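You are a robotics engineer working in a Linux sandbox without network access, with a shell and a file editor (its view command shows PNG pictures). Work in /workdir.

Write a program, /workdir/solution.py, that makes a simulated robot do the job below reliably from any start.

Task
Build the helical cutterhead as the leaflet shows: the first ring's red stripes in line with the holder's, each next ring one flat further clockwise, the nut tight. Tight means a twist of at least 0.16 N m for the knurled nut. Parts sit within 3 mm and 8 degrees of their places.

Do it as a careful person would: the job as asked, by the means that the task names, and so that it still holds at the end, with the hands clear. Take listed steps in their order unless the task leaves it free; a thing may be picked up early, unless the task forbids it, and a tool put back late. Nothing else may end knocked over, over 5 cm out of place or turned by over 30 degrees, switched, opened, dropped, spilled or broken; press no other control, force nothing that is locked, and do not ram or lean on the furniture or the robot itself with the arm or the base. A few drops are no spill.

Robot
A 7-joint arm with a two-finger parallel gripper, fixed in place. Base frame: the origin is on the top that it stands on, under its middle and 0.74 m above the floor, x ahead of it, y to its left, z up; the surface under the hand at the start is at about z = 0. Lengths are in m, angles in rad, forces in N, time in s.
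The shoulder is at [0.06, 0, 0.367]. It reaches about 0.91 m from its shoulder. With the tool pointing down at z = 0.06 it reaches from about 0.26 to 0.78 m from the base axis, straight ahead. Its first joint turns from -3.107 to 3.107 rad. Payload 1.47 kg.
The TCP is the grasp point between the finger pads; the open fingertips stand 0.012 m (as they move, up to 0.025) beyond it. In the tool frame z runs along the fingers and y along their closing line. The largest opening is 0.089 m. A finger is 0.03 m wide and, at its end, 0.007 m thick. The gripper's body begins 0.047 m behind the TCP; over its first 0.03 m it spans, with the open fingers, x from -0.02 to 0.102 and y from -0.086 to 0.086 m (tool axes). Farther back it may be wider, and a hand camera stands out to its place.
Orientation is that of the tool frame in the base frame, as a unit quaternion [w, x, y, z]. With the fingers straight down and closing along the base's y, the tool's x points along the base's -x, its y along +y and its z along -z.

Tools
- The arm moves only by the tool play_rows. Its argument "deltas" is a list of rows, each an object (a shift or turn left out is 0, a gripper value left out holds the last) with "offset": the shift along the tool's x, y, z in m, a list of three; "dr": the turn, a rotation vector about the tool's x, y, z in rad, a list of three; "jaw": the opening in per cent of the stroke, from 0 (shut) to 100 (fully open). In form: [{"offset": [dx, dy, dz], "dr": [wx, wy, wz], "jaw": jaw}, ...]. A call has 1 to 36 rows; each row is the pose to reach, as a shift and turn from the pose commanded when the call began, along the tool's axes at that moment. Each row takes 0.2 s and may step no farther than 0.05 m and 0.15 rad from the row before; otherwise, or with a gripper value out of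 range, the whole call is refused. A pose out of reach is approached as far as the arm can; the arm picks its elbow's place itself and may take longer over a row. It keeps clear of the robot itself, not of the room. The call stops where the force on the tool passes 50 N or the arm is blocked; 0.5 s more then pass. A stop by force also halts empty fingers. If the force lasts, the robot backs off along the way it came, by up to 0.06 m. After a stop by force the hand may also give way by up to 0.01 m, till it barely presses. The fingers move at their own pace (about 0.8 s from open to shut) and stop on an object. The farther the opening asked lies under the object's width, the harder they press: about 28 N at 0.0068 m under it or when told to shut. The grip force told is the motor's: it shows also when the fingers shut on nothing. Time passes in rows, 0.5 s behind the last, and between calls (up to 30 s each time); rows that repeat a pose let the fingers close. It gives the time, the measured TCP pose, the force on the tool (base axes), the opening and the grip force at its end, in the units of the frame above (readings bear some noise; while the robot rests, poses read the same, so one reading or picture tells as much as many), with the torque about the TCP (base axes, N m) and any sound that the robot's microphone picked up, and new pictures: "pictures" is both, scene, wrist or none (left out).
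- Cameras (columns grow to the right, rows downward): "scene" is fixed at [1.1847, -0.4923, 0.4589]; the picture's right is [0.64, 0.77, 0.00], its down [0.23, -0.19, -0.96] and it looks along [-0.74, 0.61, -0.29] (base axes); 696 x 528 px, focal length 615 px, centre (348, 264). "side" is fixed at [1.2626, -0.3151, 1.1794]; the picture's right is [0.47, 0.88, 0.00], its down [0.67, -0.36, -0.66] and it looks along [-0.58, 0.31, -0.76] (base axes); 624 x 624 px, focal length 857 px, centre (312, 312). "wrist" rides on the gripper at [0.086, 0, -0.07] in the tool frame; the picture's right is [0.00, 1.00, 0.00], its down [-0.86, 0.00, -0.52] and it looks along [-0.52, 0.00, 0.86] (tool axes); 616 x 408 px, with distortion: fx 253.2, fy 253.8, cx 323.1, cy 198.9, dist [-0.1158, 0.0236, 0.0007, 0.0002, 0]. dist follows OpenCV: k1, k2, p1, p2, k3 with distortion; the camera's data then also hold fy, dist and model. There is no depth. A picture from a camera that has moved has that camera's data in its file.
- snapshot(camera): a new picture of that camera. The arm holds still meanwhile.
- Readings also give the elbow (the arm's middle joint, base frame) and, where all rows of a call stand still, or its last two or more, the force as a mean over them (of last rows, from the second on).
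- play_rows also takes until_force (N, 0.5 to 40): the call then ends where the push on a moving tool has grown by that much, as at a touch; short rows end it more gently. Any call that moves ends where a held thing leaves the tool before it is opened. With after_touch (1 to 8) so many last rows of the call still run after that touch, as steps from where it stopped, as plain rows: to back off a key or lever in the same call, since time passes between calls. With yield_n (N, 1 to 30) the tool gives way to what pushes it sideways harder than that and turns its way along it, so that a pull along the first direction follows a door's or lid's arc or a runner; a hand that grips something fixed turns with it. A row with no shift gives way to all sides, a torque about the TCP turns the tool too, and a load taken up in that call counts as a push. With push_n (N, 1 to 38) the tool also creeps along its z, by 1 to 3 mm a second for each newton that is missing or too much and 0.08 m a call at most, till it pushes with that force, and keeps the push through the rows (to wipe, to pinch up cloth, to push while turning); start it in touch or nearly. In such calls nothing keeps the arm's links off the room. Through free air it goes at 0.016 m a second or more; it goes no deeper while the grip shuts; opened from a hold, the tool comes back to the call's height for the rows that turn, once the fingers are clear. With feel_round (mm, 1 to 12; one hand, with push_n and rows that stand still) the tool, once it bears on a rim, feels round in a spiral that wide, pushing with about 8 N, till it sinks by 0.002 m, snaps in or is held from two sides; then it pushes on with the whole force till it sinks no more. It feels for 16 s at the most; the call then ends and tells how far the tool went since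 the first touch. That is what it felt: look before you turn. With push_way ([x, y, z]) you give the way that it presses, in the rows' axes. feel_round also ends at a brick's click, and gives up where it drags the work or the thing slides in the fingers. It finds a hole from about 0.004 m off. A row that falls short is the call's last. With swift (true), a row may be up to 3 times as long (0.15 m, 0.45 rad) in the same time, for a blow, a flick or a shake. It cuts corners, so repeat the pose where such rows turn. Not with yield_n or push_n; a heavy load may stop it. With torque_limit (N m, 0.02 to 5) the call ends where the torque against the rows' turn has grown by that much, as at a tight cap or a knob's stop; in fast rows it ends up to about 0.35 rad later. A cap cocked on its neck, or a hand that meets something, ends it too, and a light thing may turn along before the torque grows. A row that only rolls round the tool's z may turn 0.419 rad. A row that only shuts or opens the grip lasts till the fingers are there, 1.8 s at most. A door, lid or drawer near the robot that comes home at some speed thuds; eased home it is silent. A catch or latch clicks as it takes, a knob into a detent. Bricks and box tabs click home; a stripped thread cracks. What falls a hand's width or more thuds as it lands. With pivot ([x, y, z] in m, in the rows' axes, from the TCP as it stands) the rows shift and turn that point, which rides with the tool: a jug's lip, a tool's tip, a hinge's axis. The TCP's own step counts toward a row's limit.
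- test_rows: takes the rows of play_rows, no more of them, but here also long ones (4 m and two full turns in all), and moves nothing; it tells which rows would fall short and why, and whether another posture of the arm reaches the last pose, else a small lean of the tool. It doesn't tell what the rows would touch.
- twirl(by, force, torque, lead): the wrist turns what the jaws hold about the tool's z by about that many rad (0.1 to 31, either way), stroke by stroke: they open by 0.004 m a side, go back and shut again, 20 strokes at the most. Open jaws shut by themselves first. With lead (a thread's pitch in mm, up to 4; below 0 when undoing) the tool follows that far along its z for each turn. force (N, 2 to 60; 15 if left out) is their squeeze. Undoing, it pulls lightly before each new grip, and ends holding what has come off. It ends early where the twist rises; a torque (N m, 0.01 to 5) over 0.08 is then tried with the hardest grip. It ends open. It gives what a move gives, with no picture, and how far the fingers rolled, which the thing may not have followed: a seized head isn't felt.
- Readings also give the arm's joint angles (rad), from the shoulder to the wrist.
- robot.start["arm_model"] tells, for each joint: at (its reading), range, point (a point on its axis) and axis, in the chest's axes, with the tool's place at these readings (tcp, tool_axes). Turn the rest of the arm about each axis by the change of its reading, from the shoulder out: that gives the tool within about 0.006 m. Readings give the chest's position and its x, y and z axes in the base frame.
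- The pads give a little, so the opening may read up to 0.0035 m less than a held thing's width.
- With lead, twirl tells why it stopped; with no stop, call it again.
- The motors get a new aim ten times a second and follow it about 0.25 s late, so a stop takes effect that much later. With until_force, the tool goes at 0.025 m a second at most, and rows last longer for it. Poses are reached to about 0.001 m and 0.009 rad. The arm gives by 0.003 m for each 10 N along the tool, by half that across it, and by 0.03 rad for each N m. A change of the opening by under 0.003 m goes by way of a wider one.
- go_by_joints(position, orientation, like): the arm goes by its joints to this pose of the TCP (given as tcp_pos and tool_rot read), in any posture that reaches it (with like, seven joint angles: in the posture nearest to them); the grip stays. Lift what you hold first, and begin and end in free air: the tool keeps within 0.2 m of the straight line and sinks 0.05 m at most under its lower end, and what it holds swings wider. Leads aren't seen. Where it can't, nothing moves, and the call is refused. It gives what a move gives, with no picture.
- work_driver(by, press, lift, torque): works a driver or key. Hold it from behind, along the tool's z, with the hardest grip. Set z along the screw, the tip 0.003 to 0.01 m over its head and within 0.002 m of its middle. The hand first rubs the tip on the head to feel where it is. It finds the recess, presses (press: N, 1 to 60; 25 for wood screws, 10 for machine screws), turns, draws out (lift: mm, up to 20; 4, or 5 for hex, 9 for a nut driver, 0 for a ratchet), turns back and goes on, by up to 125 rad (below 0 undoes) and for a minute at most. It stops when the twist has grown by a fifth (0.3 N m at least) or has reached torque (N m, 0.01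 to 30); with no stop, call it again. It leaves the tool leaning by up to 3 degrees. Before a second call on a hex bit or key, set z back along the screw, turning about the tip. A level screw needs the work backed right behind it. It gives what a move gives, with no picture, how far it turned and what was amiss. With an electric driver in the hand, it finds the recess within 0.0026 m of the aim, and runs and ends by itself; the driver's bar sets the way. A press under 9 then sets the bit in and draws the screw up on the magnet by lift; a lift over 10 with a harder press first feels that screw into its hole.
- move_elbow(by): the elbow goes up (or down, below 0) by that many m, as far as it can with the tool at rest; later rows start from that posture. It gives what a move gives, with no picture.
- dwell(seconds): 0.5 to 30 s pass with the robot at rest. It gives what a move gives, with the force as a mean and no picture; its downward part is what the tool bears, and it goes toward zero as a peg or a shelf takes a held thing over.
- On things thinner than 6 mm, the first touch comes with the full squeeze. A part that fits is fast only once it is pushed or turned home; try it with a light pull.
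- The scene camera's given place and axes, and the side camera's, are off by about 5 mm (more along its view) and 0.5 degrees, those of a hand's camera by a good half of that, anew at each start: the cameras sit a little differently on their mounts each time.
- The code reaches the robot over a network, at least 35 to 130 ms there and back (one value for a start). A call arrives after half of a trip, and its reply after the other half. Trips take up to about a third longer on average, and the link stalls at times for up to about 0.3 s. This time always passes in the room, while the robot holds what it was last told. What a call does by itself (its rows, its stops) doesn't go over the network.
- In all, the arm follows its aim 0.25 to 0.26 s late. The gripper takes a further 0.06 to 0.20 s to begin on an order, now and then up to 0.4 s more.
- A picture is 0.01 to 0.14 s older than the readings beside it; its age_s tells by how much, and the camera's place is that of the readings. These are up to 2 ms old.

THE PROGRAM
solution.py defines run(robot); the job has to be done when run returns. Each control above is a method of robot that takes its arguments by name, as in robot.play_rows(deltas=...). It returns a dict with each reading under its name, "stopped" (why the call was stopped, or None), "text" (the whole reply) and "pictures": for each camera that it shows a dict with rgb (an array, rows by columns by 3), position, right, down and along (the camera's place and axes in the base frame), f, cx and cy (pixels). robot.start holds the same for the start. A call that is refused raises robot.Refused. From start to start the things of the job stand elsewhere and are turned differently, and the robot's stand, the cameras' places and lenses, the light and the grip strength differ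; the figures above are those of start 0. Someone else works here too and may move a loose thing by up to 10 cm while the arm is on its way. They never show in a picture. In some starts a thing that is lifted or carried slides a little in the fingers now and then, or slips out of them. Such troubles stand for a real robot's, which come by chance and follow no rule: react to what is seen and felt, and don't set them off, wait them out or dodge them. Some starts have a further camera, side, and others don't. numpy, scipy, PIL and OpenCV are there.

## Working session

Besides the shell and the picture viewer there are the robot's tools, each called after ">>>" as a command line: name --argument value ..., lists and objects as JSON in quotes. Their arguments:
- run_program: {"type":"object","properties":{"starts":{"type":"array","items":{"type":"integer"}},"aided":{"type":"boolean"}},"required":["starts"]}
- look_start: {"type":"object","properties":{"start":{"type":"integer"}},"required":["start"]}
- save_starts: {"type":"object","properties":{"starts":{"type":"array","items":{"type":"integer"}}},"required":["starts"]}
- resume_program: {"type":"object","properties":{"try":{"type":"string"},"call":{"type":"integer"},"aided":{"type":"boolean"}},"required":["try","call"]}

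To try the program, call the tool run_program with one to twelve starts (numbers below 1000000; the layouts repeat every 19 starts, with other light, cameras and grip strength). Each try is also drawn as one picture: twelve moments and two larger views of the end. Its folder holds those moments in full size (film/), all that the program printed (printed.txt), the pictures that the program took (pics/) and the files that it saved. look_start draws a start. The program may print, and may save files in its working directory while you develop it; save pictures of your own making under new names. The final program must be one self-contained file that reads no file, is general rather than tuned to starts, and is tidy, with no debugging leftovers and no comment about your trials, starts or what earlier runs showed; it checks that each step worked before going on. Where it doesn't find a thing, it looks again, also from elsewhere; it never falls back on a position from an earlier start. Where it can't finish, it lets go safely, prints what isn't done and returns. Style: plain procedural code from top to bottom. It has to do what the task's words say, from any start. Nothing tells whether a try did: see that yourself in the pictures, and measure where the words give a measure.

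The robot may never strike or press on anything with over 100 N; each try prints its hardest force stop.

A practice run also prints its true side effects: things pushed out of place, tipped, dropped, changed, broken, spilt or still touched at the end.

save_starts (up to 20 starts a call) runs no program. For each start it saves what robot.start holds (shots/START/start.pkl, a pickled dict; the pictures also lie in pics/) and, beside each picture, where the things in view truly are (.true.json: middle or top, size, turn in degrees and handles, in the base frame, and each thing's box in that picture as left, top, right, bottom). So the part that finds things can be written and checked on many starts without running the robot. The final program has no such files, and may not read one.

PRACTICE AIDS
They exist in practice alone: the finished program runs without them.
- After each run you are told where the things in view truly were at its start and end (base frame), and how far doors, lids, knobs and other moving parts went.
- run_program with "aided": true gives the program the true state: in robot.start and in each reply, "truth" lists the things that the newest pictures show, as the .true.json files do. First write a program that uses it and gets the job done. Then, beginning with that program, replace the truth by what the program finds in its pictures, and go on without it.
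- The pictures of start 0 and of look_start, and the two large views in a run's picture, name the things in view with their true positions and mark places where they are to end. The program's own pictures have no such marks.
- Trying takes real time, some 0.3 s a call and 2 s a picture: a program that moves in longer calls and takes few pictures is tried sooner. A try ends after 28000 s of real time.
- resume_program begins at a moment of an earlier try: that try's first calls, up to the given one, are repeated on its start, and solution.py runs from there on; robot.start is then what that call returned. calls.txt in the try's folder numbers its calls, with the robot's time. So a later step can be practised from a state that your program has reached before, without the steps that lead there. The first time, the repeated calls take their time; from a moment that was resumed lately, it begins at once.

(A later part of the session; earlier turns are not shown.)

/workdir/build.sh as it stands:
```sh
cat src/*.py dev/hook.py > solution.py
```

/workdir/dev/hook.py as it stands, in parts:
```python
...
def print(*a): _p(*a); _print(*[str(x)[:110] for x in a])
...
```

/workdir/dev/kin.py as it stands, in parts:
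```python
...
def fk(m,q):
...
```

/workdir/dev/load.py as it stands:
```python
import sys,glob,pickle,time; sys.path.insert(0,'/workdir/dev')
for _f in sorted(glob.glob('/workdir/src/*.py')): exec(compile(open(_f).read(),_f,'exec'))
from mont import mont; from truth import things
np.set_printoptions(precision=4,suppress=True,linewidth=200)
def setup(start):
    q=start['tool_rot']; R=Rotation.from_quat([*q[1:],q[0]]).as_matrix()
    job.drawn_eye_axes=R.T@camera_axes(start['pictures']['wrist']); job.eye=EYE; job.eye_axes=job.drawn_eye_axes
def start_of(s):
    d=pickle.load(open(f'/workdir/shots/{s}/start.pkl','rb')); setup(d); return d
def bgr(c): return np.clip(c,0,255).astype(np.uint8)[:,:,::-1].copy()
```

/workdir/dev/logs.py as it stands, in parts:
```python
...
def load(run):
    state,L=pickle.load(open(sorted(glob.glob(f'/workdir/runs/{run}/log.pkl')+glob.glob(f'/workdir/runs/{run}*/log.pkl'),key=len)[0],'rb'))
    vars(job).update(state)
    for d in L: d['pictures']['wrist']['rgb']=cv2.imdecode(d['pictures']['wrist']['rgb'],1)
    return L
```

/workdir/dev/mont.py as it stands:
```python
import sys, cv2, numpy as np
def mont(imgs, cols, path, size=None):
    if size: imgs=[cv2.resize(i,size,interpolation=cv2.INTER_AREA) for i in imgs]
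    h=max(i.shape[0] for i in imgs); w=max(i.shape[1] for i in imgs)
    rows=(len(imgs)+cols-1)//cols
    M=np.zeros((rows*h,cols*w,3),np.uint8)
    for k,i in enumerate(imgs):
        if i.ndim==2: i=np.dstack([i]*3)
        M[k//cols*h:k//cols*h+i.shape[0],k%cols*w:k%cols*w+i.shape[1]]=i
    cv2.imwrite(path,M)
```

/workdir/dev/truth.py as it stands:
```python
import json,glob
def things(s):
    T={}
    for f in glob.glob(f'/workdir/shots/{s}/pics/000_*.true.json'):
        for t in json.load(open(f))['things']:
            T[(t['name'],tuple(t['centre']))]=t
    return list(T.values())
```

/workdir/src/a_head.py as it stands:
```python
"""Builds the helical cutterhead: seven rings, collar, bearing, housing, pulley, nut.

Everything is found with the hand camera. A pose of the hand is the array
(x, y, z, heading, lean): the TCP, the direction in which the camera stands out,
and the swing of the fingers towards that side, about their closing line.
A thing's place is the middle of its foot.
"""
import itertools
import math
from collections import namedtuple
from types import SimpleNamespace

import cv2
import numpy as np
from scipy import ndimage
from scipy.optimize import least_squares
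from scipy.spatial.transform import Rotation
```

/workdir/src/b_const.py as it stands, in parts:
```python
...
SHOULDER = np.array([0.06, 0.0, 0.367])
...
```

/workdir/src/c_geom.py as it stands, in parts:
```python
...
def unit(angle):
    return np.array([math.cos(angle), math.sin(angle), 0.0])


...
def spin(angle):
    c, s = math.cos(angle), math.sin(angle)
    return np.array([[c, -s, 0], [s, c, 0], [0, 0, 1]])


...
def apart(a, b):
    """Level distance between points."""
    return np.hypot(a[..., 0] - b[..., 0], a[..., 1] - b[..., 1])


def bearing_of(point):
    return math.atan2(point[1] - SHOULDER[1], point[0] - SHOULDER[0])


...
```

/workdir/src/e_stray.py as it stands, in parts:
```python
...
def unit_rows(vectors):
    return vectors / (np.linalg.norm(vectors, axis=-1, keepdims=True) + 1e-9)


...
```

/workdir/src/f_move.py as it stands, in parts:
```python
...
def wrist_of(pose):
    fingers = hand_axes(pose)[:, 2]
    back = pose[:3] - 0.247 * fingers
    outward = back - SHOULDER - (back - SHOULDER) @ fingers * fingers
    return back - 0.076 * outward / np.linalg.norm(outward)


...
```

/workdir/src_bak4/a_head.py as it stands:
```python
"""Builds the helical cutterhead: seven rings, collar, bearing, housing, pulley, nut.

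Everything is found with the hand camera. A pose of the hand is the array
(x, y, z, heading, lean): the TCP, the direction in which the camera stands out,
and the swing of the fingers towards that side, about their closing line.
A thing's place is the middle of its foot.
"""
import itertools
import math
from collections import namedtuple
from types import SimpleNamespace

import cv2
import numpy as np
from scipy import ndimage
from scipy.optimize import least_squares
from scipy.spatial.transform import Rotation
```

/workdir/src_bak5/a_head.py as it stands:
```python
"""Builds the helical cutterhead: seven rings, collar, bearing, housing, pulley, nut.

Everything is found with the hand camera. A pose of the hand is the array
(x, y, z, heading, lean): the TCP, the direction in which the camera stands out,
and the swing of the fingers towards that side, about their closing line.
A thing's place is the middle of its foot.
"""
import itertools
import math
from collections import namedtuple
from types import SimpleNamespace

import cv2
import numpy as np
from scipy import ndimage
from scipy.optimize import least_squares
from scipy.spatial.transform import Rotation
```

View /workdir/runs/022_start21/film.png

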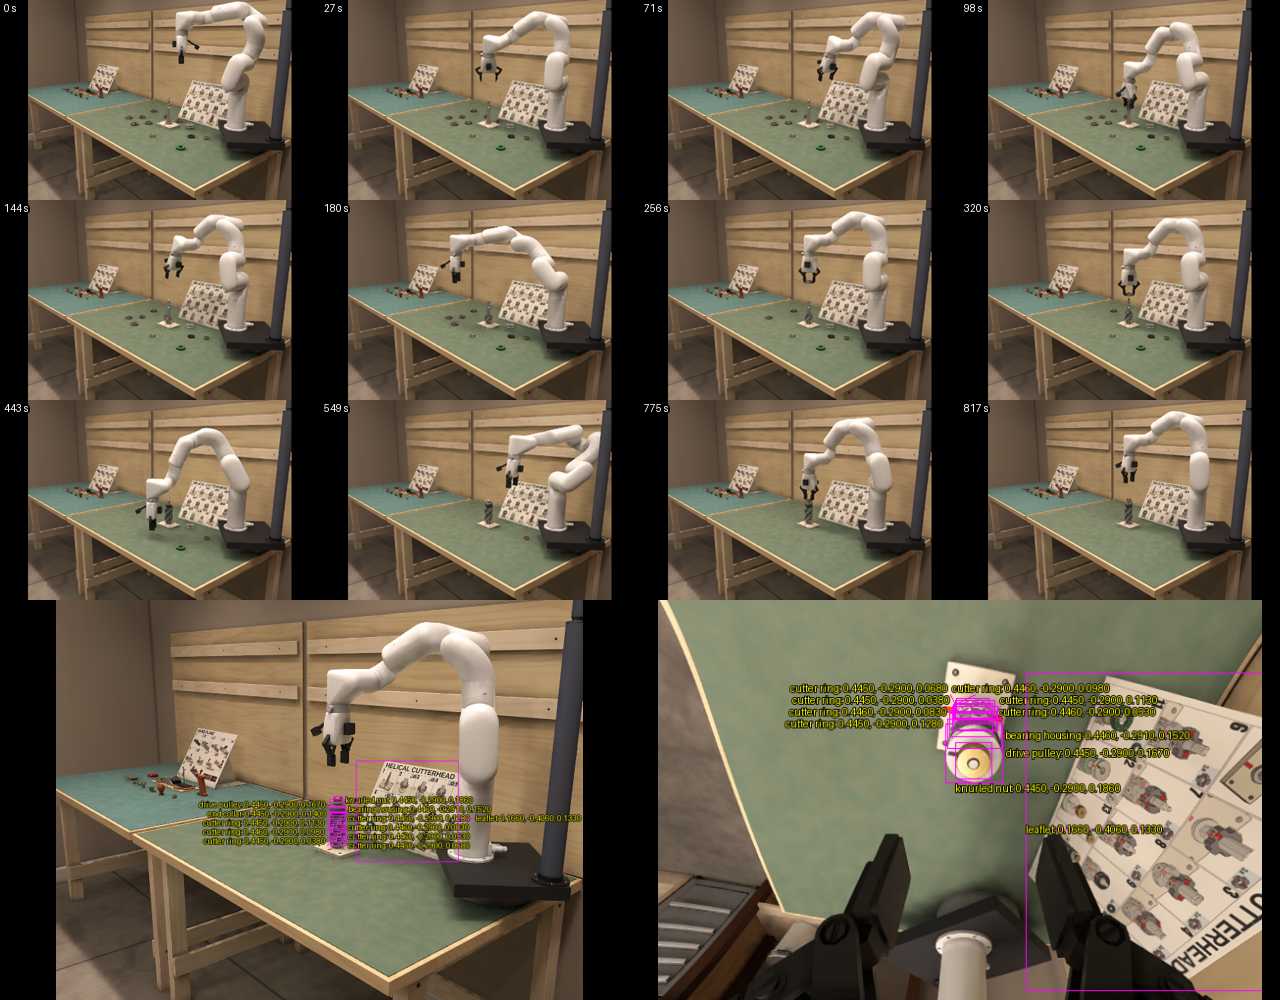

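View /workdir/runs/022_start26/film.png

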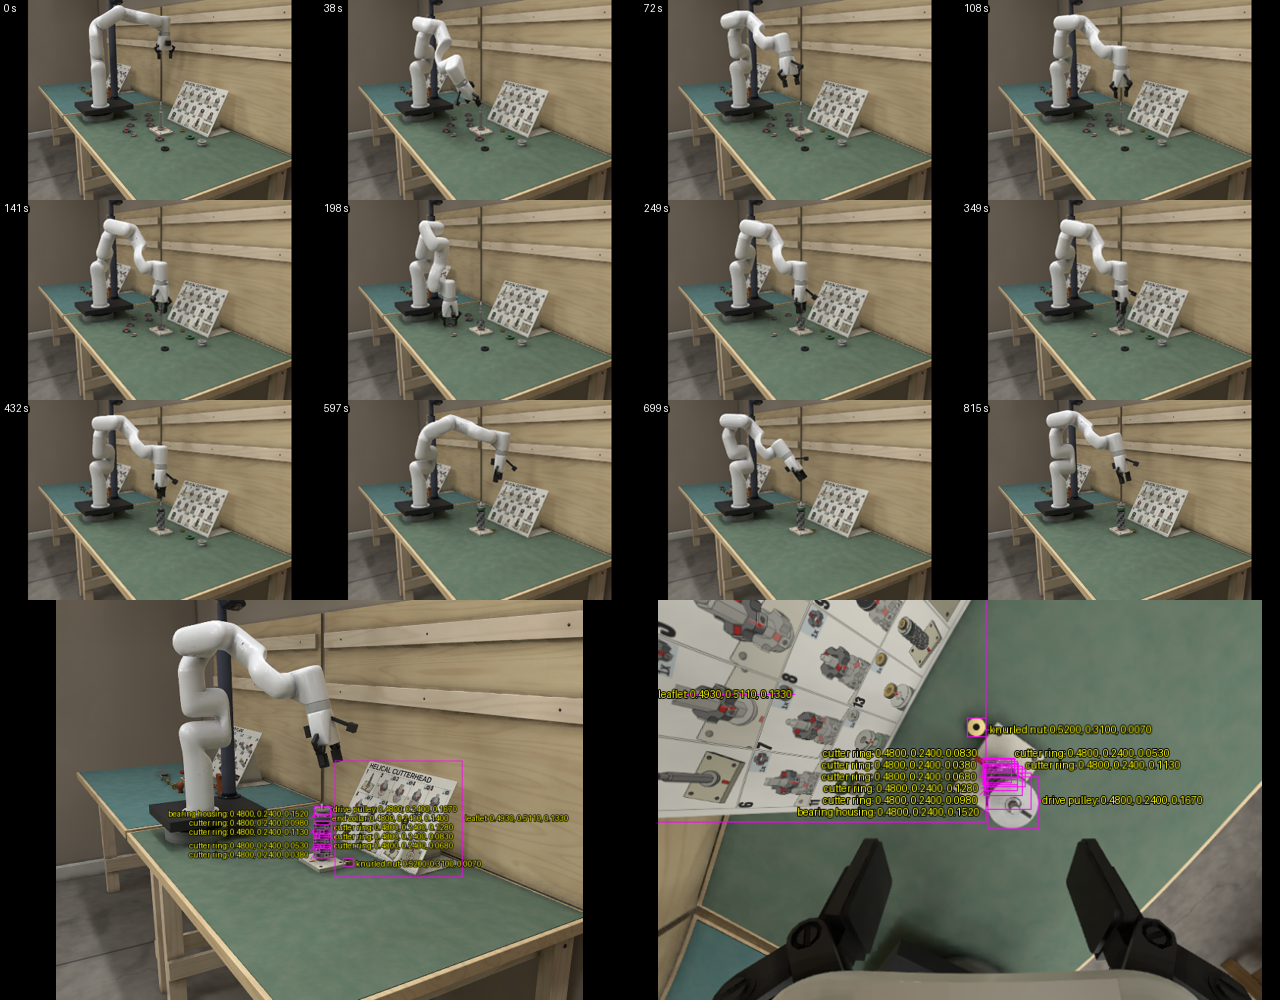

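```bash
cd /workdir && sh build.sh && python3 - <<'E'
s=open('/workdir/solution.py').read()
print('def _dev' in s, 'SABOTAGE' in s, 'FLIPPED' in s)
E
sed -n 330,380p runs/022_start21/calls.txt | tr '\n' ';'
```

```text
True False False
330 531.6 s play_rows;331 532.6 s play_rows;332 537.4 s play_rows;333 538.1 s play_rows;334 540.4 s play_rows;335 541.2 s play_rows;336 543.0 s play_rows;337 543.1 s test_rows;338 545.3 s play_rows;339 546.6 s play_rows;340 547.4 s play_rows;341 549.0 s play_rows;342 550.2 s move_elbow;343 551.0 s go_by_joints;344 551.8 s play_rows;345 553.0 s play_rows;346 554.2 s move_elbow;347 555.0 s play_rows;348 556.8 s play_rows;349 557.8 s move_elbow;350 557.9 s test_rows;351 560.4 s play_rows;352 561.2 s play_rows;353 562.0 s play_rows;354 563.4 s play_rows;355 564.6 s move_elbow;356 565.4 s go_by_joints;357 566.2 s play_rows;358 567.9 s play_rows;359 569.1 s play_rows;360 569.9 s play_rows;361 572.5 s play_rows;362 573.7 s move_elbow;363 574.9 s play_rows;364 575.7 s play_rows;365 577.7 s play_rows;366 578.5 s play_rows;367 582.4 s play_rows;368 582.5 s test_rows;369 584.4 s play_rows;370 586.8 s play_rows;371 588.0 s play_rows;372 589.8 s play_rows;373 592.2 s play_rows;374 593.3 s move_elbow;375 594.3 s play_rows;376 594.4 s test_rows;377 596.4 s play_rows;378 599.2 s play_rows;379 600.2 s play_rows;380 601.1 s play_rows;
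```

View /workdir/runs/022_start21/film/09_549s.png

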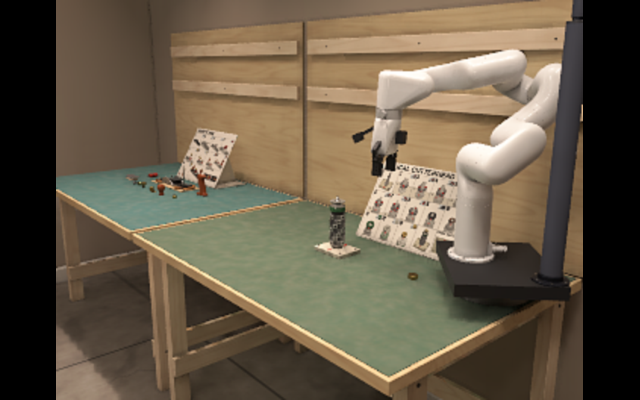

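>>> run_program --starts '[21]' --aided true

```text
start 21: the program ran to its end; ended at 811 s after 413 calls; force stops 0; side effects: none; picture: runs/023_start21/film.png
truly, at the start (base frame, m): cutter ring middle [0.677, -0.289, 0.008], turned -99.0 degrees; cutter ring middle [0.585, -0.322, 0.008], turned -173.0 degrees; cutter ring middle [0.742, -0.428, 0.008], turned -93.0 degrees; cutter ring middle [0.375, -0.384, 0.008], turned 36.0 degrees; cutter ring middle [0.65, -0.458, 0.008], turned 140.0 degrees; cutter ring middle [0.58, -0.625, 0.008], turned -154.0 degrees; cutter ring middle [0.468, -0.48, 0.008], turned -42.0 degrees; end collar middle [0.299, -0.095, 0.005], turned -156.0 degrees; ball bearing middle [0.533, -0.086, 0.005], turned 139.0 degrees; bearing housing middle [0.362, 0.083, 0.007], turned 133.0 degrees; drive pulley middle [0.302, -0.262, 0.012], turned -52.0 degrees; knurled nut middle [0.209, -0.07, 0.007], turned -175.0 degrees
truly, at the end (base frame, m): cutter ring middle [0.446, -0.29, 0.083], turned -45.0 degrees; cutter ring middle [0.446, -0.29, 0.053], turned 75.0 degrees; cutter ring middle [0.445, -0.29, 0.113], turned -165.0 degrees; cutter ring middle [0.445, -0.29, 0.038], turned 135.0 degrees; cutter ring middle [0.445, -0.29, 0.098], turned 75.0 degrees; cutter ring middle [0.445, -0.29, 0.128], turned -45.0 degrees; cutter ring middle [0.445, -0.29, 0.068], turned 15.0 degrees; end collar middle [0.445, -0.29, 0.14], turned -172.0 degrees; ball bearing middle [0.445, -0.29, 0.15], turned 113.0 degrees; bearing housing middle [0.445, -0.291, 0.152], turned 74.0 degrees; drive pulley middle [0.445, -0.29, 0.167], turned 135.0 degrees; knurled nut middle [0.445, -0.29, 0.186], turned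 176.0 degrees; leaflet middle [0.166, -0.406, 0.133], turned 136.0 degrees
Setback: the cutter ring isn't where it was seen.
The cutterhead is built.
real 1117 s, cpu 27 s, robot 811 s, calls 413
```

```bash
cd /workdir && grep -A60 "seat drive pulley" runs/023_start21/dev.txt | cut -c1-210 | head -70; python3 - <<'E'
import pickle,numpy as np
np.set_printoptions(precision=2,suppress=True,linewidth=200)
s,L=pickle.load(open('/workdir/runs/023_start21/log.pkl','rb'))
T=s['track']
for r in T[T[:,0]>318][:70]: print(int(r[0]),r[5:10],r[10:])
print(s['holder'],s['holder_yaw'],s['leaflet'],s['leaflet_yaw'])
E
```

```text
[357 570s] seat drive pulley [ 445.3 -290.5  155.4] yaw 136 score 0.95 tl 0 rel -0.14 lean 0.00 err [ 0.3 -0.5  0.4] tilt 0 yaw 0.8
[359 574s] hover knurled nut [208.7 -71.2   0.5] yaw 0 score 0.99 tl 0 rel -0.00 lean 0.00 err [-0.3 -1.2 -0. ] tilt 0
[363 579s] pre knurled nut [209.2 -70.3   0.5] yaw 0 score 0.93 tl 0 rel 0.00 lean -0.15 err [ 0.2 -0.3 -0. ] tilt 0
[367 585s] grip knurled nut [208.4 -70.6   0.5] yaw 0 score 0.80 tl 0 rel -0.01 lean -0.15 err [-0.6  0.4 -0. ] tilt 0
[376 601s] hover knurled nut [ 311.3 -131.     0.5] yaw 0 score 1.00 tl 0 rel 0.00 lean 0.14 err [ 0.3 -0.  -0. ] tilt 0
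[380 606s] pre knurled nut [ 311.6 -130.9    0.5] yaw 0 score 0.96 tl 0 rel -0.04 lean 0.00 err [ 0.6  0.1 -0. ] tilt 0
[384 611s] grip knurled nut [ 310.6 -131.4    0.5] yaw 0 score 0.88 tl 0 rel -0.04 lean 0.00 err [-0.4  0.6 -0. ] tilt 0
[389 618s] held knurled nut [ 444.5 -291.   215.4] yaw -7 score 0.88 tl 0 rel 0.00 lean 0.00 err [-0.6 -0.  -0.1] tilt 0
[394 624s] press 0.0013 push [-1.1  4.1  3.7] F [-1.5  4.1  2.8] w 0.0299
[396 625s] down -0.0008 0.0013 F [-0.8  1.1  2.6] w 0.0299
[397 626s] thread -0.0008 F [ 0.  -0.3  0.3] w 0.0299
[398 667s] twirl 12.008 None F [ 0.4 -0.4  0.3] w 0.0453
[400 718s] twirl 12.008 None F [ 1.3 -0.4 -0.4] w 0.0453
[402 768s] twirl 12.008 None F [ 0.5  0.3 -0.6] w 0.0453
   [404 784s] twirl: the twist at the wrist rose to the torque asked for
[404 784s] twirl 1.117 the twist at the wrist rose to the torque asked for F [0.3 0.2 0.6] w 0.0454
   [406 804s] twirl: the twist at the wrist rose to the torque asked for
[406 804s] twirl 0.017 the twist at the wrist rose to the torque asked for F [-0.1  0.8  0.1] w 0.0451
[410 808s] seat knurled nut [ 445.3 -290.5  180.5] yaw 135 score 0.94 tl 0 rel -0.28 lean 0.00 err [ 0.3 -0.5  1. ] tilt 0
The cutterhead is built.
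real 1117 s, cpu 27 s, robot 811 s, calls 413
319 [ 0.45 -0.29  0.17 -0.81  0.  ] [-0.68  0.27  0.03  2.18 -0.01  0.7   0.17]
320 [ 0.45 -0.29  0.17 -0.81  0.  ] [-0.68  0.27  0.03  2.18 -0.01  0.69  0.17]
321 [ 0.44 -0.29  0.17 -0.81  0.  ] [-0.67  0.27  0.03  2.18 -0.01  0.69  0.17]
323 [ 0.44 -0.29  0.17 -0.81  0.  ] [-0.67  0.27  0.03  2.19 -0.01  0.68  0.17]
324 [ 0.44 -0.29  0.17 -0.81  0.  ] [-0.67  0.28  0.03  2.19 -0.01  0.68  0.17]
325 [ 0.44 -0.29  0.17 -0.81  0.  ] [-0.67  0.27  0.03  2.19 -0.01  0.68  0.17]
326 [ 0.44 -0.29  0.17 -0.81  0.  ] [-0.67  0.27  0.03  2.19 -0.01  0.68  0.17]
327 [ 0.44 -0.29  0.17 -0.81  0.  ] [-0.67  0.27  0.03  2.19 -0.01  0.68  0.17]
328 [ 0.44 -0.29  0.24 -0.81  0.  ] [-0.67  0.14  0.02  2.14 -0.01  0.86  0.16]
329 [ 0.45 -0.29  0.24 -0.81  0.  ] [-0.67  0.15  0.02  2.12 -0.01  0.87  0.16]
330 [ 0.45 -0.29  0.24 -0.81  0.  ] [-0.67  0.15  0.02  2.12 -0.01  0.87  0.16]
331 [ 0.26 -0.22  0.32 -0.83  0.26] [-0.77 -0.86 -0.06  2.82 -0.06  0.91  0.05]
332 [ 0.26 -0.22  0.32 -0.83  0.26] [-0.77 -0.85 -0.06  2.82 -0.06  0.91  0.05]
333 [ 0.3  -0.26  0.32 -1.6   0.  ] [-0.94 -0.37  0.1   2.43  0.04  1.09  0.74]
335 [ 0.3  -0.26  0.07 -1.6   0.  ] [-0.9   0.27  0.06  2.64 -0.08  0.24  0.83]
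336 [ 0.3  -0.26  0.07 -1.6   0.  ] [-0.9   0.27  0.06  2.64 -0.08  0.23  0.83]
337 [ 0.3  -0.26  0.06 -1.6   0.  ] [-0.89  0.3   0.04  2.64 -0.09  0.2   0.84]
338 [ 0.3  -0.26  0.03 -1.6   0.  ] [-0.86  0.44  0.01  2.61 -0.1   0.09  0.85]
339 [ 0.3  -0.26  0.03 -1.6   0.  ] [-0.86  0.44  0.01  2.61 -0.1   0.09  0.85]
340 [ 0.3  -0.26  0.03 -1.6   0.  ] [-0.86  0.44  0.01  2.61 -0.1   0.09  0.85]
341 [ 0.3  -0.26  0.07 -1.6   0.  ] [-0.94  0.26  0.09  2.65 -0.11  0.23  0.85]
342 [ 0.37 -0.28  0.32  0.14  0.  ] [-0.67 -0.15 -0.06  2.22 -0.01  1.07 -0.86]
343 [ 0.45 -0.29  0.32  1.66  0.  ] [-0.57  0.05 -0.07  2.    0.    1.09 -2.31]
344 [ 0.45 -0.29  0.24  1.66  0.  ] [-0.57  0.14 -0.08  2.13  0.01  0.87 -2.31]
345 [ 0.45 -0.29  0.24  1.66  0.  ] [-0.57  0.14 -0.08  2.13  0.01  0.87 -2.31]
346 [ 0.45 -0.29  0.24  1.66  0.  ] [-0.57  0.14 -0.08  2.13  0.01  0.87 -2.31]
347 [ 0.45 -0.29  0.24  1.66  0.  ] [-0.57  0.14 -0.08  2.13  0.01  0.87 -2.32]
348 [ 0.45 -0.29  0.24  1.66  0.  ] [-0.57  0.14 -0.08  2.13  0.01  0.87 -2.32]
350 [ 0.45 -0.29  0.18  1.66  0.  ] [-0.66  0.25  0.02  2.18 -0.01  0.72 -2.3 ]
351 [ 0.45 -0.29  0.18  1.66  0.  ] [-0.66  0.25  0.02  2.18 -0.01  0.72 -2.3 ]
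352 [ 0.44 -0.29  0.18  1.66  0.  ] [-0.66  0.25  0.02  2.18 -0.01  0.71 -2.3 ]
353 [ 0.44 -0.29  0.18  1.66  0.  ] [-0.66  0.25  0.02  2.18 -0.01  0.72 -2.3 ]
354 [ 0.44 -0.29  0.18  1.66  0.  ] [-0.66  0.25  0.02  2.18 -0.01  0.72 -2.3 ]
355 [ 0.44 -0.29  0.24  1.66  0.  ] [-0.66  0.14  0.02  2.13 -0.01  0.86 -2.3 ]
356 [ 0.45 -0.29  0.24 -0.79  0.  ] [-0.48  0.15 -0.17  2.12  0.04  0.87  0.11]
357 [ 0.45 -0.29  0.24 -0.79  0.  ] [-0.48  0.15 -0.17  2.12  0.04  0.87  0.11]
358 [ 0.3  -0.12  0.32 -0.45  0.  ] [-0.38 -0.7  -0.05  2.66 -0.04  1.19  0.03]
359 [ 0.3  -0.12  0.32 -0.45  0.  ] [-0.38 -0.7  -0.05  2.66 -0.04  1.19  0.03]
360 [ 0.26 -0.1   0.32 -0.45 -0.15] [-0.39 -0.75 -0.06  2.66 -0.03  1.38  0.03]
362 [ 0.21 -0.07  0.07 -0.45 -0.15] [-0.37 -0.11 -0.1   3.16 -0.05  0.24  0.02]
363 [ 0.21 -0.07  0.07 -0.45 -0.15] [-0.38 -0.11 -0.1   3.16 -0.05  0.24  0.02]
364 [ 0.21 -0.07  0.06 -0.45 -0.15] [-0.34 -0.02 -0.11  3.15  0.    0.16 -0.01]
365 [ 0.21 -0.07  0.03 -0.45 -0.15] [-0.49  0.27  0.1   3.1   0.2  -0.08 -0.14]
366 [ 0.21 -0.07  0.03 -0.45 -0.15] [-0.49  0.27  0.1   3.1   0.2  -0.08 -0.14]
367 [ 0.21 -0.07  0.03 -0.45 -0.15] [-0.49  0.27  0.1   3.1   0.2  -0.08 -0.14]
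368 [ 0.21 -0.07  0.07 -0.45 -0.15] [-0.31 -0.11 -0.17  3.16 -0.08  0.23  0.04]
369 [ 0.31 -0.13  0.32 -0.48 -0.15] [-0.27 -0.53 -0.18  2.52 -0.09  1.29  0.08]
371 [ 0.31 -0.13  0.07 -0.48 -0.15] [-0.24  0.16 -0.22  2.77  0.11  0.36 -0.08]
373 [ 0.31 -0.13  0.03 -0.48 -0.15] [-0.32  0.36 -0.1   2.73  0.24  0.2  -0.17]
374 [ 0.31 -0.13  0.07 -0.48 -0.15] [-0.23  0.16 -0.23  2.78  0.11  0.35 -0.08]
375 [ 0.3  -0.12  0.32 -0.48  0.14] [-0.28 -0.87 -0.17  2.78 -0.16  1.09  0.14]
376 [ 0.3  -0.12  0.32 -0.48  0.14] [-0.28 -0.87 -0.17  2.78 -0.16  1.09  0.13]
377 [ 0.31 -0.13  0.32 -0.52  0.  ] [-0.27 -0.66 -0.18  2.63 -0.12  1.17  0.15]
379 [ 0.31 -0.13  0.07 -0.52  0.  ] [-0.24  0.14 -0.19  2.88  0.2   0.13 -0.1 ]
380 [ 0.31 -0.13  0.07 -0.52  0.  ] [-0.24  0.14 -0.19  2.89  0.2   0.12 -0.1 ]
381 [ 0.31 -0.13  0.06 -0.52  0.  ] [-0.29  0.2  -0.12  2.87  0.27  0.08 -0.15]
382 [ 0.31 -0.13  0.03 -0.52  0.  ] [-0.45  0.38  0.05  2.83  0.31 -0.07 -0.2 ]
383 [ 0.31 -0.13  0.03 -0.52  0.  ] [-0.45  0.38  0.05  2.83  0.31 -0.07 -0.2 ]
384 [ 0.31 -0.13  0.03 -0.52  0.  ] [-0.45  0.38  0.05  2.83  0.31 -0.07 -0.2 ]
385 [ 0.31 -0.13  0.07 -0.52  0.  ] [-0.22  0.14 -0.2   2.88  0.22  0.12 -0.12]
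386 [ 0.45 -0.29  0.32 -0.65  0.  ] [-0.17  0.07 -0.49  2.    0.03  1.09 -0.03]
387 [ 0.45 -0.29  0.24 -0.65  0.  ] [-0.18  0.17 -0.48  2.12  0.1   0.87 -0.08]
388 [ 0.45 -0.29  0.24 -0.65  0.  ] [-0.18  0.17 -0.48  2.12  0.1   0.87 -0.08]
389 [ 0.45 -0.29  0.24 -0.65  0.  ] [-0.18  0.17 -0.48  2.12  0.1   0.87 -0.08]
390 [ 0.45 -0.29  0.24 -0.65  0.  ] [-0.18  0.18 -0.48  2.13  0.11  0.86 -0.08]
391 [ 0.45 -0.29  0.24 -0.65  0.  ] [-0.18  0.18 -0.48  2.13  0.11  0.86 -0.08]
393 [ 0.45 -0.29  0.21 -0.65  0.  ] [-0.19  0.22 -0.47  2.15  0.14  0.8  -0.1 ]
394 [ 0.45 -0.29  0.21 -0.65  0.  ] [-0.19  0.22 -0.47  2.15  0.14  0.8  -0.1 ]
395 [ 0.45 -0.29  0.21 -0.65  0.  ] [-0.19  0.21 -0.47  2.15  0.14  0.8  -0.1 ]
396 [ 0.45 -0.29  0.21 -0.65  0.  ] [-0.19  0.21 -0.47  2.15  0.14  0.8  -0.1 ]
[ 0.45 -0.29  0.  ] 2.35610697729793 [ 0.23 -0.34  0.  ] 2.355560215885923
```

```bash
cd /workdir && ls dev; python3 - <<'E'
import pickle,glob
d=pickle.load(open('/workdir/shots/2/start.pkl','rb'))
print(d.keys()); print(d['arm_model'])
E
```

```text
base.py
cal0.py
cam.py
clean_v1.py
cov.py
drop.py
e1.py
e2.py
ed.py
final.py
fing.py
fix0.pkl
holder0.py
hook.py
kin.py
lay.py
load.py
logs.py
m1.py
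mont.py
sab.py
sab2.py
show.py
t1.py
t10.py
t11.py
t12.py
t13.py
t14.py
t15.py
t16.py
t17.py
t18.py
t19.py
t2.py
t20.py
t21.py
t22.py
t23.py
t24.py
t3.py
t4.py
t5.py
t6.py
t7.py
t8.py
t9.py
tops.py
tracks.pkl
truth.py
v1.py
dict_keys(['stopped', 'text', 'time_s', 'tcp_pos', 'tool_rot', 'force', 'torque', 'grip_width', 'grasp_force', 'joint angles', 'elbow', 'chest position', 'chest axes', 'pictures', 'arm_model'])
{'at': [1.40045, -1.10776, -0.89361, 2.27748, -0.78051, 1.7078, -2.38168], 'range': [[-3.05433, 3.05433], [-2.02458, 2.05949], [-3.05433, 3.05433], [-0.05236, 3.15905], [-3.05433, 3.05433], [-1.65806, 3.10669], [-3.05433, 3.05433]], 'point': [[0.06, 0.0, 0.0], [0.06, 0.0, 0.0], [0.0155, -0.2584, 0.1309], [0.0584, -0.2508, 0.1603], [0.3366, -0.062, 0.2616], [0.3366, -0.062, 0.2616], [0.3917, -0.0097, 0.1646]], 'axis': [[0.0, 0.0, 1.0], [-0.9855, 0.1696, 0.0], [-0.1517, -0.8817, 0.4467], [-0.5585, 0.4493, 0.6972], [0.7187, 0.6818, 0.1364], [-0.6882, 0.7255, 0.0003], [-0.0003, 0.0001, -1.0]], 'slides': [False, False, False, False, False, False, False], 'tcp': [0.3917, -0.0097, 0.0148], 'tool_axes': [[-1.0, 0.0008, 0.0003], [0.0008, 1.0, 0.0001], [-0.0003, 0.0001, -1.0]]}
```

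```bash
cd /workdir && cat dev/kin.py; cat > dev/t25.py <<'E'
exec(open('/workdir/dev/load.py').read())
import os
np.set_printoptions(precision=2,suppress=True,linewidth=200)
TR=pickle.load(open('/workdir/dev/tracks2.pkl','rb')) if os.path.exists('/workdir/dev/tracks2.pkl') else {}
for f in sorted(glob.glob('/workdir/runs/0*/log.pkl')):
    k=f.split('/')[-2]
    if k not in TR and k>='013':
        s,L=pickle.load(open(f,'rb')); TR[k]={x:s.get(x) for x in ('track','holder','holder_yaw','leaflet','leaflet_yaw')}; del s,L
pickle.dump(TR,open('/workdir/dev/tracks2.pkl','wb'))
if __name__=='__main__':
  rows=[]
  for k,s in TR.items():
    T=s['track']
    if T is None or T.shape[1]!=17: print('skip',k); continue
    for r in T:
        p=r[5:10]; rows.append((k,int(r[0]),np.linalg.norm(wrist_of(p)-SHOULDER),p,r[10:],np.linalg.norm(r[1:4])))
  d=np.array([r[2] for r in rows]); j4=np.array([r[4][3] for r in rows])
  for lo in np.arange(0.14,0.30,0.01):
    m=(d>=lo)&(d<lo+0.01)
    if m.any(): print('%.2f'%lo,m.sum(),np.percentile(j4[m],[0,50,100]))
  seen=set()
  for k,n,dd,p,j,e in rows:
    if j[3]>3.08 and (k,n//20) not in seen: seen.add((k,n//20)); print(k,n,'%.3f'%dd,'r %.3f z %.3f rel %.2f lean %.2f'%(apart(p,SHOULDER),p[2],p[3]-bearing_of(p),p[4]),'j1-b %.2f'%(j[0]-bearing_of(p)),j[1:],'%.4f'%e)
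E
python3 dev/t25.py
```

```text
import numpy as np
from scipy.spatial.transform import Rotation as Ro
def fk(m,q):
    R=np.eye(3); t=np.zeros(3); pts=[]; axs=[]
    for a,p,q0,qq in zip(m['axis'],m['point'],m['at'],q):
        a=np.array(a)/np.linalg.norm(a); p=np.array(p)
        pts.append(R@p+t); axs.append(R@a)
        r=Ro.from_rotvec(a*(qq-q0)).as_matrix()
        t=t+R@(p-r@p); R=R@r
    return R@np.array(m['tcp'])+t, R@np.array(m['tool_axes']).T, np.array(pts), np.array(axs)
0.14 44 [2.72 3.05 3.12]
0.15 47 [2.73 3.04 3.1 ]
0.16 144 [2.71 3.04 3.07]
0.17 76 [2.81 3.02 3.05]
0.18 242 [2.56 2.98 3.01]
0.19 126 [2.65 2.94 2.97]
0.20 198 [2.79 2.91 2.94]
0.21 490 [2.78 2.88 2.91]
0.22 435 [2.39 2.85 2.87]
0.23 395 [2.35 2.81 2.84]
0.24 518 [2.25 2.78 3.04]
0.25 400 [2.03 2.74 2.77]
0.26 432 [2.19 2.71 2.74]
0.27 537 [2.18 2.67 2.7 ]
0.28 437 [2.21 2.64 2.67]
0.29 422 [2.07 2.61 3.04]
013_start2 373 0.133 r 0.166 z 0.073 rel 0.00 lean -0.15 j1-b -0.27 [-0.12  0.36  3.16  0.22  0.25 -0.13] 0.0012
013_start3 142 0.145 r 0.177 z 0.072 rel 0.00 lean -0.15 j1-b 0.58 [-0.05 -0.63  3.12 -0.18  0.22  0.13] 0.0035
013_start3 189 0.109 r 0.144 z 0.072 rel 0.52 lean -0.15 j1-b 1.02 [-0.68 -1.58  3.13 -1.48  0.82  0.41] 0.0039
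013_start3 231 0.136 r 0.130 z 0.073 rel 0.00 lean -0.30 j1-b -0.18 [-0.1   0.2   3.15  0.06  0.39 -0.04] 0.0040
013_start9 185 0.133 r 0.134 z 0.073 rel -0.52 lean -0.30 j1-b -0.16 [-0.11  0.1   3.15  0.37  0.41  0.09] 0.0009
014_start11 164 0.119 r 0.184 z 0.069 rel 0.35 lean 0.00 j1-b 0.53 [ 0.03 -0.88  3.14 -1.   -0.02  0.3 ] 0.0015
014_start4 174 0.104 r 0.167 z 0.070 rel -0.70 lean 0.00 j1-b 1.05 [-0.61 -1.73  3.11 -1.69  0.61  1.7 ] 0.0018
014_start4 180 0.104 r 0.167 z 0.070 rel -0.69 lean 0.00 j1-b 1.03 [-0.54 -1.69  3.11 -1.65  0.54  1.67] 0.0015
014_start5 204 0.148 r 0.191 z 0.072 rel -0.85 lean -0.15 j1-b -0.08 [-0.04  0.15  3.08  0.59  0.22  0.33] 0.0014
015_start14 119 0.146 r 0.214 z 0.070 rel -0.00 lean 0.00 j1-b -0.16 [ 0.03  0.2   3.12  0.12 -0.   -0.07] 0.0014
015_start14 120 0.146 r 0.214 z 0.070 rel -0.00 lean 0.00 j1-b -0.16 [ 0.03  0.2   3.12  0.12 -0.   -0.07] 0.0012
016_start0 146 0.131 r 0.197 z 0.070 rel 0.42 lean 0.00 j1-b 0.26 [-0.   -0.47  3.14 -0.58  0.   -0.06] 0.0010
016_start12 228 0.146 r 0.185 z 0.072 rel -0.70 lean -0.15 j1-b 0.08 [-0.04 -0.02  3.11  0.53  0.21  0.23] 0.0038
016_start14 260 0.146 r 0.213 z 0.069 rel 0.00 lean 0.00 j1-b -0.27 [ 0.01  0.27  3.11  0.02  0.02 -0.02] 0.0020
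016_start8 325 0.150 r 0.217 z 0.071 rel 0.01 lean 0.00 j1-b 0.04 [ 0.02 -0.02  3.1   0.07  0.02 -0.05] 0.0007
020_start11 227 0.159 r 0.183 z 0.147 rel 0.00 lean -0.19 j1-b 0.01 [-0.52 -0.02  3.08 -0.01  0.77  0.01] 0.0017
020_start9 199 0.133 r 0.134 z 0.073 rel -0.52 lean -0.30 j1-b 0.26 [-0.12 -0.39  3.14  0.2   0.39  0.21] 0.0032
020_start9 200 0.133 r 0.134 z 0.073 rel -0.52 lean -0.30 j1-b 0.26 [-0.12 -0.38  3.15  0.19  0.39  0.21] 0.0030
023_start21 362 0.133 r 0.166 z 0.073 rel 0.00 lean -0.15 j1-b 0.07 [-0.11 -0.1   3.16 -0.05  0.24  0.02] 0.0021
```

```bash
cd /workdir && cat > dev/t26.py <<'E'
exec(open('/workdir/dev/t25.py').read().split("if __name__")[0])
from kin import fk
m=pickle.load(open('/workdir/shots/2/start.pkl','rb'))['arm_model']
for k,s in TR.items():
    if len(sys.argv)>1 and k<sys.argv[1]: continue
    T=s['track']
    if T is None or T.shape[1]!=17 or s['leaflet'] is None: continue
    best=[]
    for r in T:
        pts=fk(m,r[10:])[2]+[0,0,0.3669]
        P=np.vstack([pts[2],pts[3],pts[3]+0.0775*unit_rows(np.cross(fk(m,r[10:])[3][3],fk(m,r[10:])[3][4])),pts[4]])
        y=((P-s['leaflet'])@spin(s['leaflet_yaw']))[:,1].max()
        b=bearing_of(wrist_of(r[5:10])); side=(pts[3]-SHOULDER)@unit(b+math.pi/2)
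        best.append((y,int(r[0]),side,np.linalg.norm(wrist_of(r[5:10])-SHOULDER),r[11]))
    B=np.array(best); i=B[:,0].argmax(); ok=B[:,3]>0.16
    print(k.ljust(12),'base y %.2f'%((SHOULDER-s['leaflet'])@spin(s['leaflet_yaw']))[1],'max y %.2f at %d side %.2f d %.2f j2 %.2f'%tuple(B[i]),'| max side %.2f, unfolded %.2f'%(np.abs(B[:,2]).max(),np.abs(B[ok,2]).max()))
E
python3 dev/t26.py
```

```text
013_start17  base y -0.33 max y -0.05 at 147 side 0.03 d 0.30 j2 0.47 | max side 0.22, unfolded 0.13
013_start2   base y -0.13 max y 0.05 at 321 side 0.04 d 0.23 j2 -0.95 | max side 0.14, unfolded 0.14
013_start3   base y -0.36 max y -0.08 at 238 side 0.03 d 0.35 j2 -0.39 | max side 0.23, unfolded 0.18
013_start9   base y -0.42 max y -0.07 at 119 side 0.01 d 0.42 j2 -0.09 | max side 0.07, unfolded 0.07
014_start10  base y -0.47 max y -0.12 at 56 side -0.00 d 0.46 j2 0.64 | max side 0.10, unfolded 0.10
014_start11  base y -0.31 max y -0.08 at 23 side -0.01 d 0.42 j2 0.04 | max side 0.21, unfolded 0.21
014_start4   base y -0.33 max y -0.08 at 23 side -0.01 d 0.42 j2 0.04 | max side 0.25, unfolded 0.25
014_start5   base y -0.42 max y -0.11 at 23 side -0.01 d 0.41 j2 0.02 | max side 0.18, unfolded 0.18
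014_start6   base y -0.38 max y -0.07 at 327 side -0.01 d 0.64 j2 1.42 | max side 0.20, unfolded 0.19
014_start7   base y -0.40 max y -0.09 at 329 side 0.03 d 0.53 j2 0.83 | max side 0.10, unfolded 0.10
015_start12  base y -0.52 max y -0.12 at 85 side -0.00 d 0.50 j2 0.70 | max side 0.18, unfolded 0.18
015_start13  base y -0.54 max y -0.07 at 294 side -0.09 d 0.46 j2 0.74 | max side 0.14, unfolded 0.14
015_start14  base y -0.46 max y -0.10 at 160 side -0.06 d 0.59 j2 1.16 | max side 0.23, unfolded 0.21
015_start15  base y -0.52 max y -0.13 at 302 side -0.00 d 0.52 j2 0.28 | max side 0.12, unfolded 0.12
016_start0   base y -0.34 max y -0.08 at 23 side 0.00 d 0.40 j2 -0.05 | max side 0.11, unfolded 0.11
016_start1   base y -0.52 max y -0.12 at 291 side 0.00 d 0.63 j2 1.23 | max side 0.12, unfolded 0.12
016_start12  base y -0.52 max y -0.12 at 56 side -0.01 d 0.53 j2 0.35 | max side 0.12, unfolded 0.12
016_start13  base y -0.54 max y -0.08 at 146 side -0.06 d 0.46 j2 0.69 | max side 0.10, unfolded 0.10
016_start14  base y -0.46 max y -0.06 at 180 side -0.02 d 0.62 j2 1.24 | max side 0.10, unfolded 0.10
016_start15  base y -0.52 max y -0.12 at 144 side -0.01 d 0.51 j2 0.83 | max side 0.10, unfolded 0.10
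016_start16  base y -0.33 max y -0.06 at 165 side 0.02 d 0.30 j2 0.46 | max side 0.24, unfolded 0.22
016_start18  base y -0.52 max y -0.13 at 33 side -0.01 d 0.52 j2 0.80 | max side 0.16, unfolded 0.16
016_start8   base y -0.45 max y -0.06 at 172 side -0.05 d 0.61 j2 1.16 | max side 0.15, unfolded 0.15
017_start1   base y -0.52 max y -0.12 at 100 side -0.01 d 0.63 j2 1.26 | max side 0.06, unfolded 0.06
017_start14  base y -0.46 max y 0.08 at 126 side 0.09 d 0.45 j2 0.79 | max side 0.29, unfolded 0.29
017_start6   base y -0.38 max y -0.03 at 241 side -0.03 d 0.36 j2 0.41 | max side 0.12, unfolded 0.12
018_start1   base y -0.52 max y -0.13 at 98 side -0.01 d 0.64 j2 1.36 | max side 0.06, unfolded 0.06
018_start11  base y -0.31 max y -0.08 at 23 side -0.01 d 0.42 j2 0.04 | max side 0.06, unfolded 0.06
018_start17  base y -0.33 max y -0.07 at 23 side -0.01 d 0.42 j2 0.04 | max side 0.08, unfolded 0.08
018_start7   base y -0.40 max y -0.10 at 144 side -0.02 d 0.56 j2 0.45 | max side 0.04, unfolded 0.04
018_start9   base y -0.42 max y -0.12 at 65 side -0.02 d 0.53 j2 0.34 | max side 0.30, unfolded 0.30
019_start1   base y -0.52 max y -0.13 at 270 side 0.03 d 0.64 j2 1.34 | max side 0.24, unfolded 0.24
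019_start11  base y -0.31 max y -0.08 at 23 side -0.01 d 0.42 j2 0.04 | max side 0.29, unfolded 0.29
019_start17  base y -0.33 max y -0.07 at 23 side -0.01 d 0.42 j2 0.04 | max side 0.24, unfolded 0.24
019_start7   base y -0.40 max y -0.07 at 211 side -0.02 d 0.64 j2 1.35 | max side 0.21, unfolded 0.21
019_start9   base y -0.42 max y -0.06 at 453 side -0.12 d 0.37 j2 0.64 | max side 0.23, unfolded 0.22
020_start1   base y -0.52 max y -0.09 at 561 side 0.04 d 0.57 j2 0.74 | max side 0.18, unfolded 0.18
020_start11  base y -0.31 max y -0.06 at 309 side 0.02 d 0.42 j2 -0.13 | max side 0.24, unfolded 0.24
020_start17  base y -0.33 max y -0.01 at 242 side 0.01 d 0.32 j2 0.09 | max side 0.26, unfolded 0.26
020_start18  base y -0.53 max y -0.01 at 75 side -0.05 d 0.52 j2 0.83 | max side 0.13, unfolded 0.13
020_start7   base y -0.40 max y -0.07 at 820 side -0.01 d 0.64 j2 1.31 | max side 0.22, unfolded 0.22
020_start9   base y -0.42 max y 0.01 at 736 side -0.04 d 0.44 j2 0.61 | max side 0.24, unfolded 0.24
021_start1   base y -0.52 max y -0.14 at 23 side -0.02 d 0.46 j2 0.19 | max side 0.21, unfolded 0.21
021_start11  base y -0.31 max y -0.08 at 23 side -0.01 d 0.42 j2 0.04 | max side 0.20, unfolded 0.20
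021_start18  base y -0.52 max y -0.15 at 24 side -0.03 d 0.44 j2 0.38 | max side 0.17, unfolded 0.17
021_start7   base y -0.40 max y -0.09 at 39 side 0.02 d 0.53 j2 0.81 | max side 0.14, unfolded 0.14
023_start21  base y -0.12 max y 0.06 at 301 side 0.06 d 0.23 j2 -0.97 | max side 0.12, unfolded 0.12
```

```bash
cd /workdir && cat dev/lay.py; head -30 dev/cov.py; grep -l "square_grips" dev/*.py
```

```text
import sys; sys.path.insert(0,'dev')
from truth import things; import numpy as np, math, pickle
sz={}
for s in range(19):
    T=things(s); d=pickle.load(open(f'shots/{s}/start.pkl','rb'))
    for t in T: sz.setdefault(t['name'],set()).add(tuple(t['size']))
    L=[t for t in T if t['name']=='leaflet']
    P=np.array([t['centre'] for t in T if t['name']!='leaflet']); r=np.hypot(P[:,0]-.06,P[:,1]); az=np.arctan2(P[:,1],P[:,0]-.06)
    print(s,len(P),np.sort(r)[[0,1,-2,-1]].round(2),az.min().round(2),az.max().round(2),[(l['centre'],l['yaw']) for l in L],d['joint angles'], d['tcp_pos'])
print(sz)
import sys,time; sys.path.insert(0,'/workdir/dev')
exec(open('src/a_head.py').read()); exec(open('src/c_geom.py').read())
np.set_printoptions(precision=3,suppress=True)
job=SimpleNamespace(mount=np.zeros(6))
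M=np.array([[0,1,0],[-.8556,0,-.5176],[-.5176,0,.8556]]).T
def hand(psi,lean): return spin(psi)@np.diag([1.,-1,-1])@turned([0,lean,0])
def pic(p,psi,lean,rng=None):
    R=hand(psi,lean); pos=p+R@[.086,0,-.0706]; A=R@M
    if rng: pos=pos+rng.normal(0,1e-4,3); A=A@turned(rng.normal(0,3e-4,3))
    return dict(position=pos,right=A[:,0],down=A[:,1],along=A[:,2],f=253.2,cx=323,cy=199,dist=np.array([-.1158,.0236,0,0,0]))
MK=np.array([[.052,.035,.0165],[-.052,.035,.0165],[-.052,-.035,.0165],[.052,-.035,.0165],[0,.036,.016],[0,-.036,.016]])
def sim(views,zs=0.0005,n=60):
    rng=np.random.default_rng(0); E=[]
    for _ in range(n):
        job.mount=np.zeros(6); obs=[]
        for psi,lean,a,b,z in views:
            p=spin(psi)@[a,b,z]; uv=project(pic(p,psi,lean),MK)
            ok=(uv[:,0]>10)&(uv[:,0]<606)&(uv[:,1]>10)&((uv[:,1]<232)|((abs(uv[:,0]-323)<80)&(uv[:,1]<340)))
            if _==0: print('   ',ok.sum(),uv.mean(0).round(),end='')
            obs.append((pic(p,psi,lean,rng),ok,uv+rng.normal(0,.1,uv.shape)))
        def res(x):
            job.mount=x[:6]; P=MK@spin(x[9]).T+x[6:9]
            return np.concatenate([(project(pc,P)-uv)[ok].ravel() for pc,ok,uv in obs]+[x[:3]/0.004*.2,x[3:6]/.007*.2,[x[8]/zs*.2]])
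        x=least_squares(res,np.zeros(10),x_scale=1e-3).x
        pc=pic(np.array([0,0,0.23]),0,0); job.mount=np.zeros(6); q=np.array([0,0,0.215]); uv=project(pc,q); job.mount=x[:6]
        y=least_squares(lambda y:project(pc,q+[y[0],y[1],x[8]])-uv,[0,0],x_scale=1e-3).x
        E.append(np.r_[y-x[6:8],x[8]])
    print('\n',np.std(E,0)*1000)
A=[(-1.8,0,0,0,.25),(0,0,0,0,.25),(1.8,0,0,0,.25)]
sim(A)
dev/clean_v1.py
dev/e2.py
```

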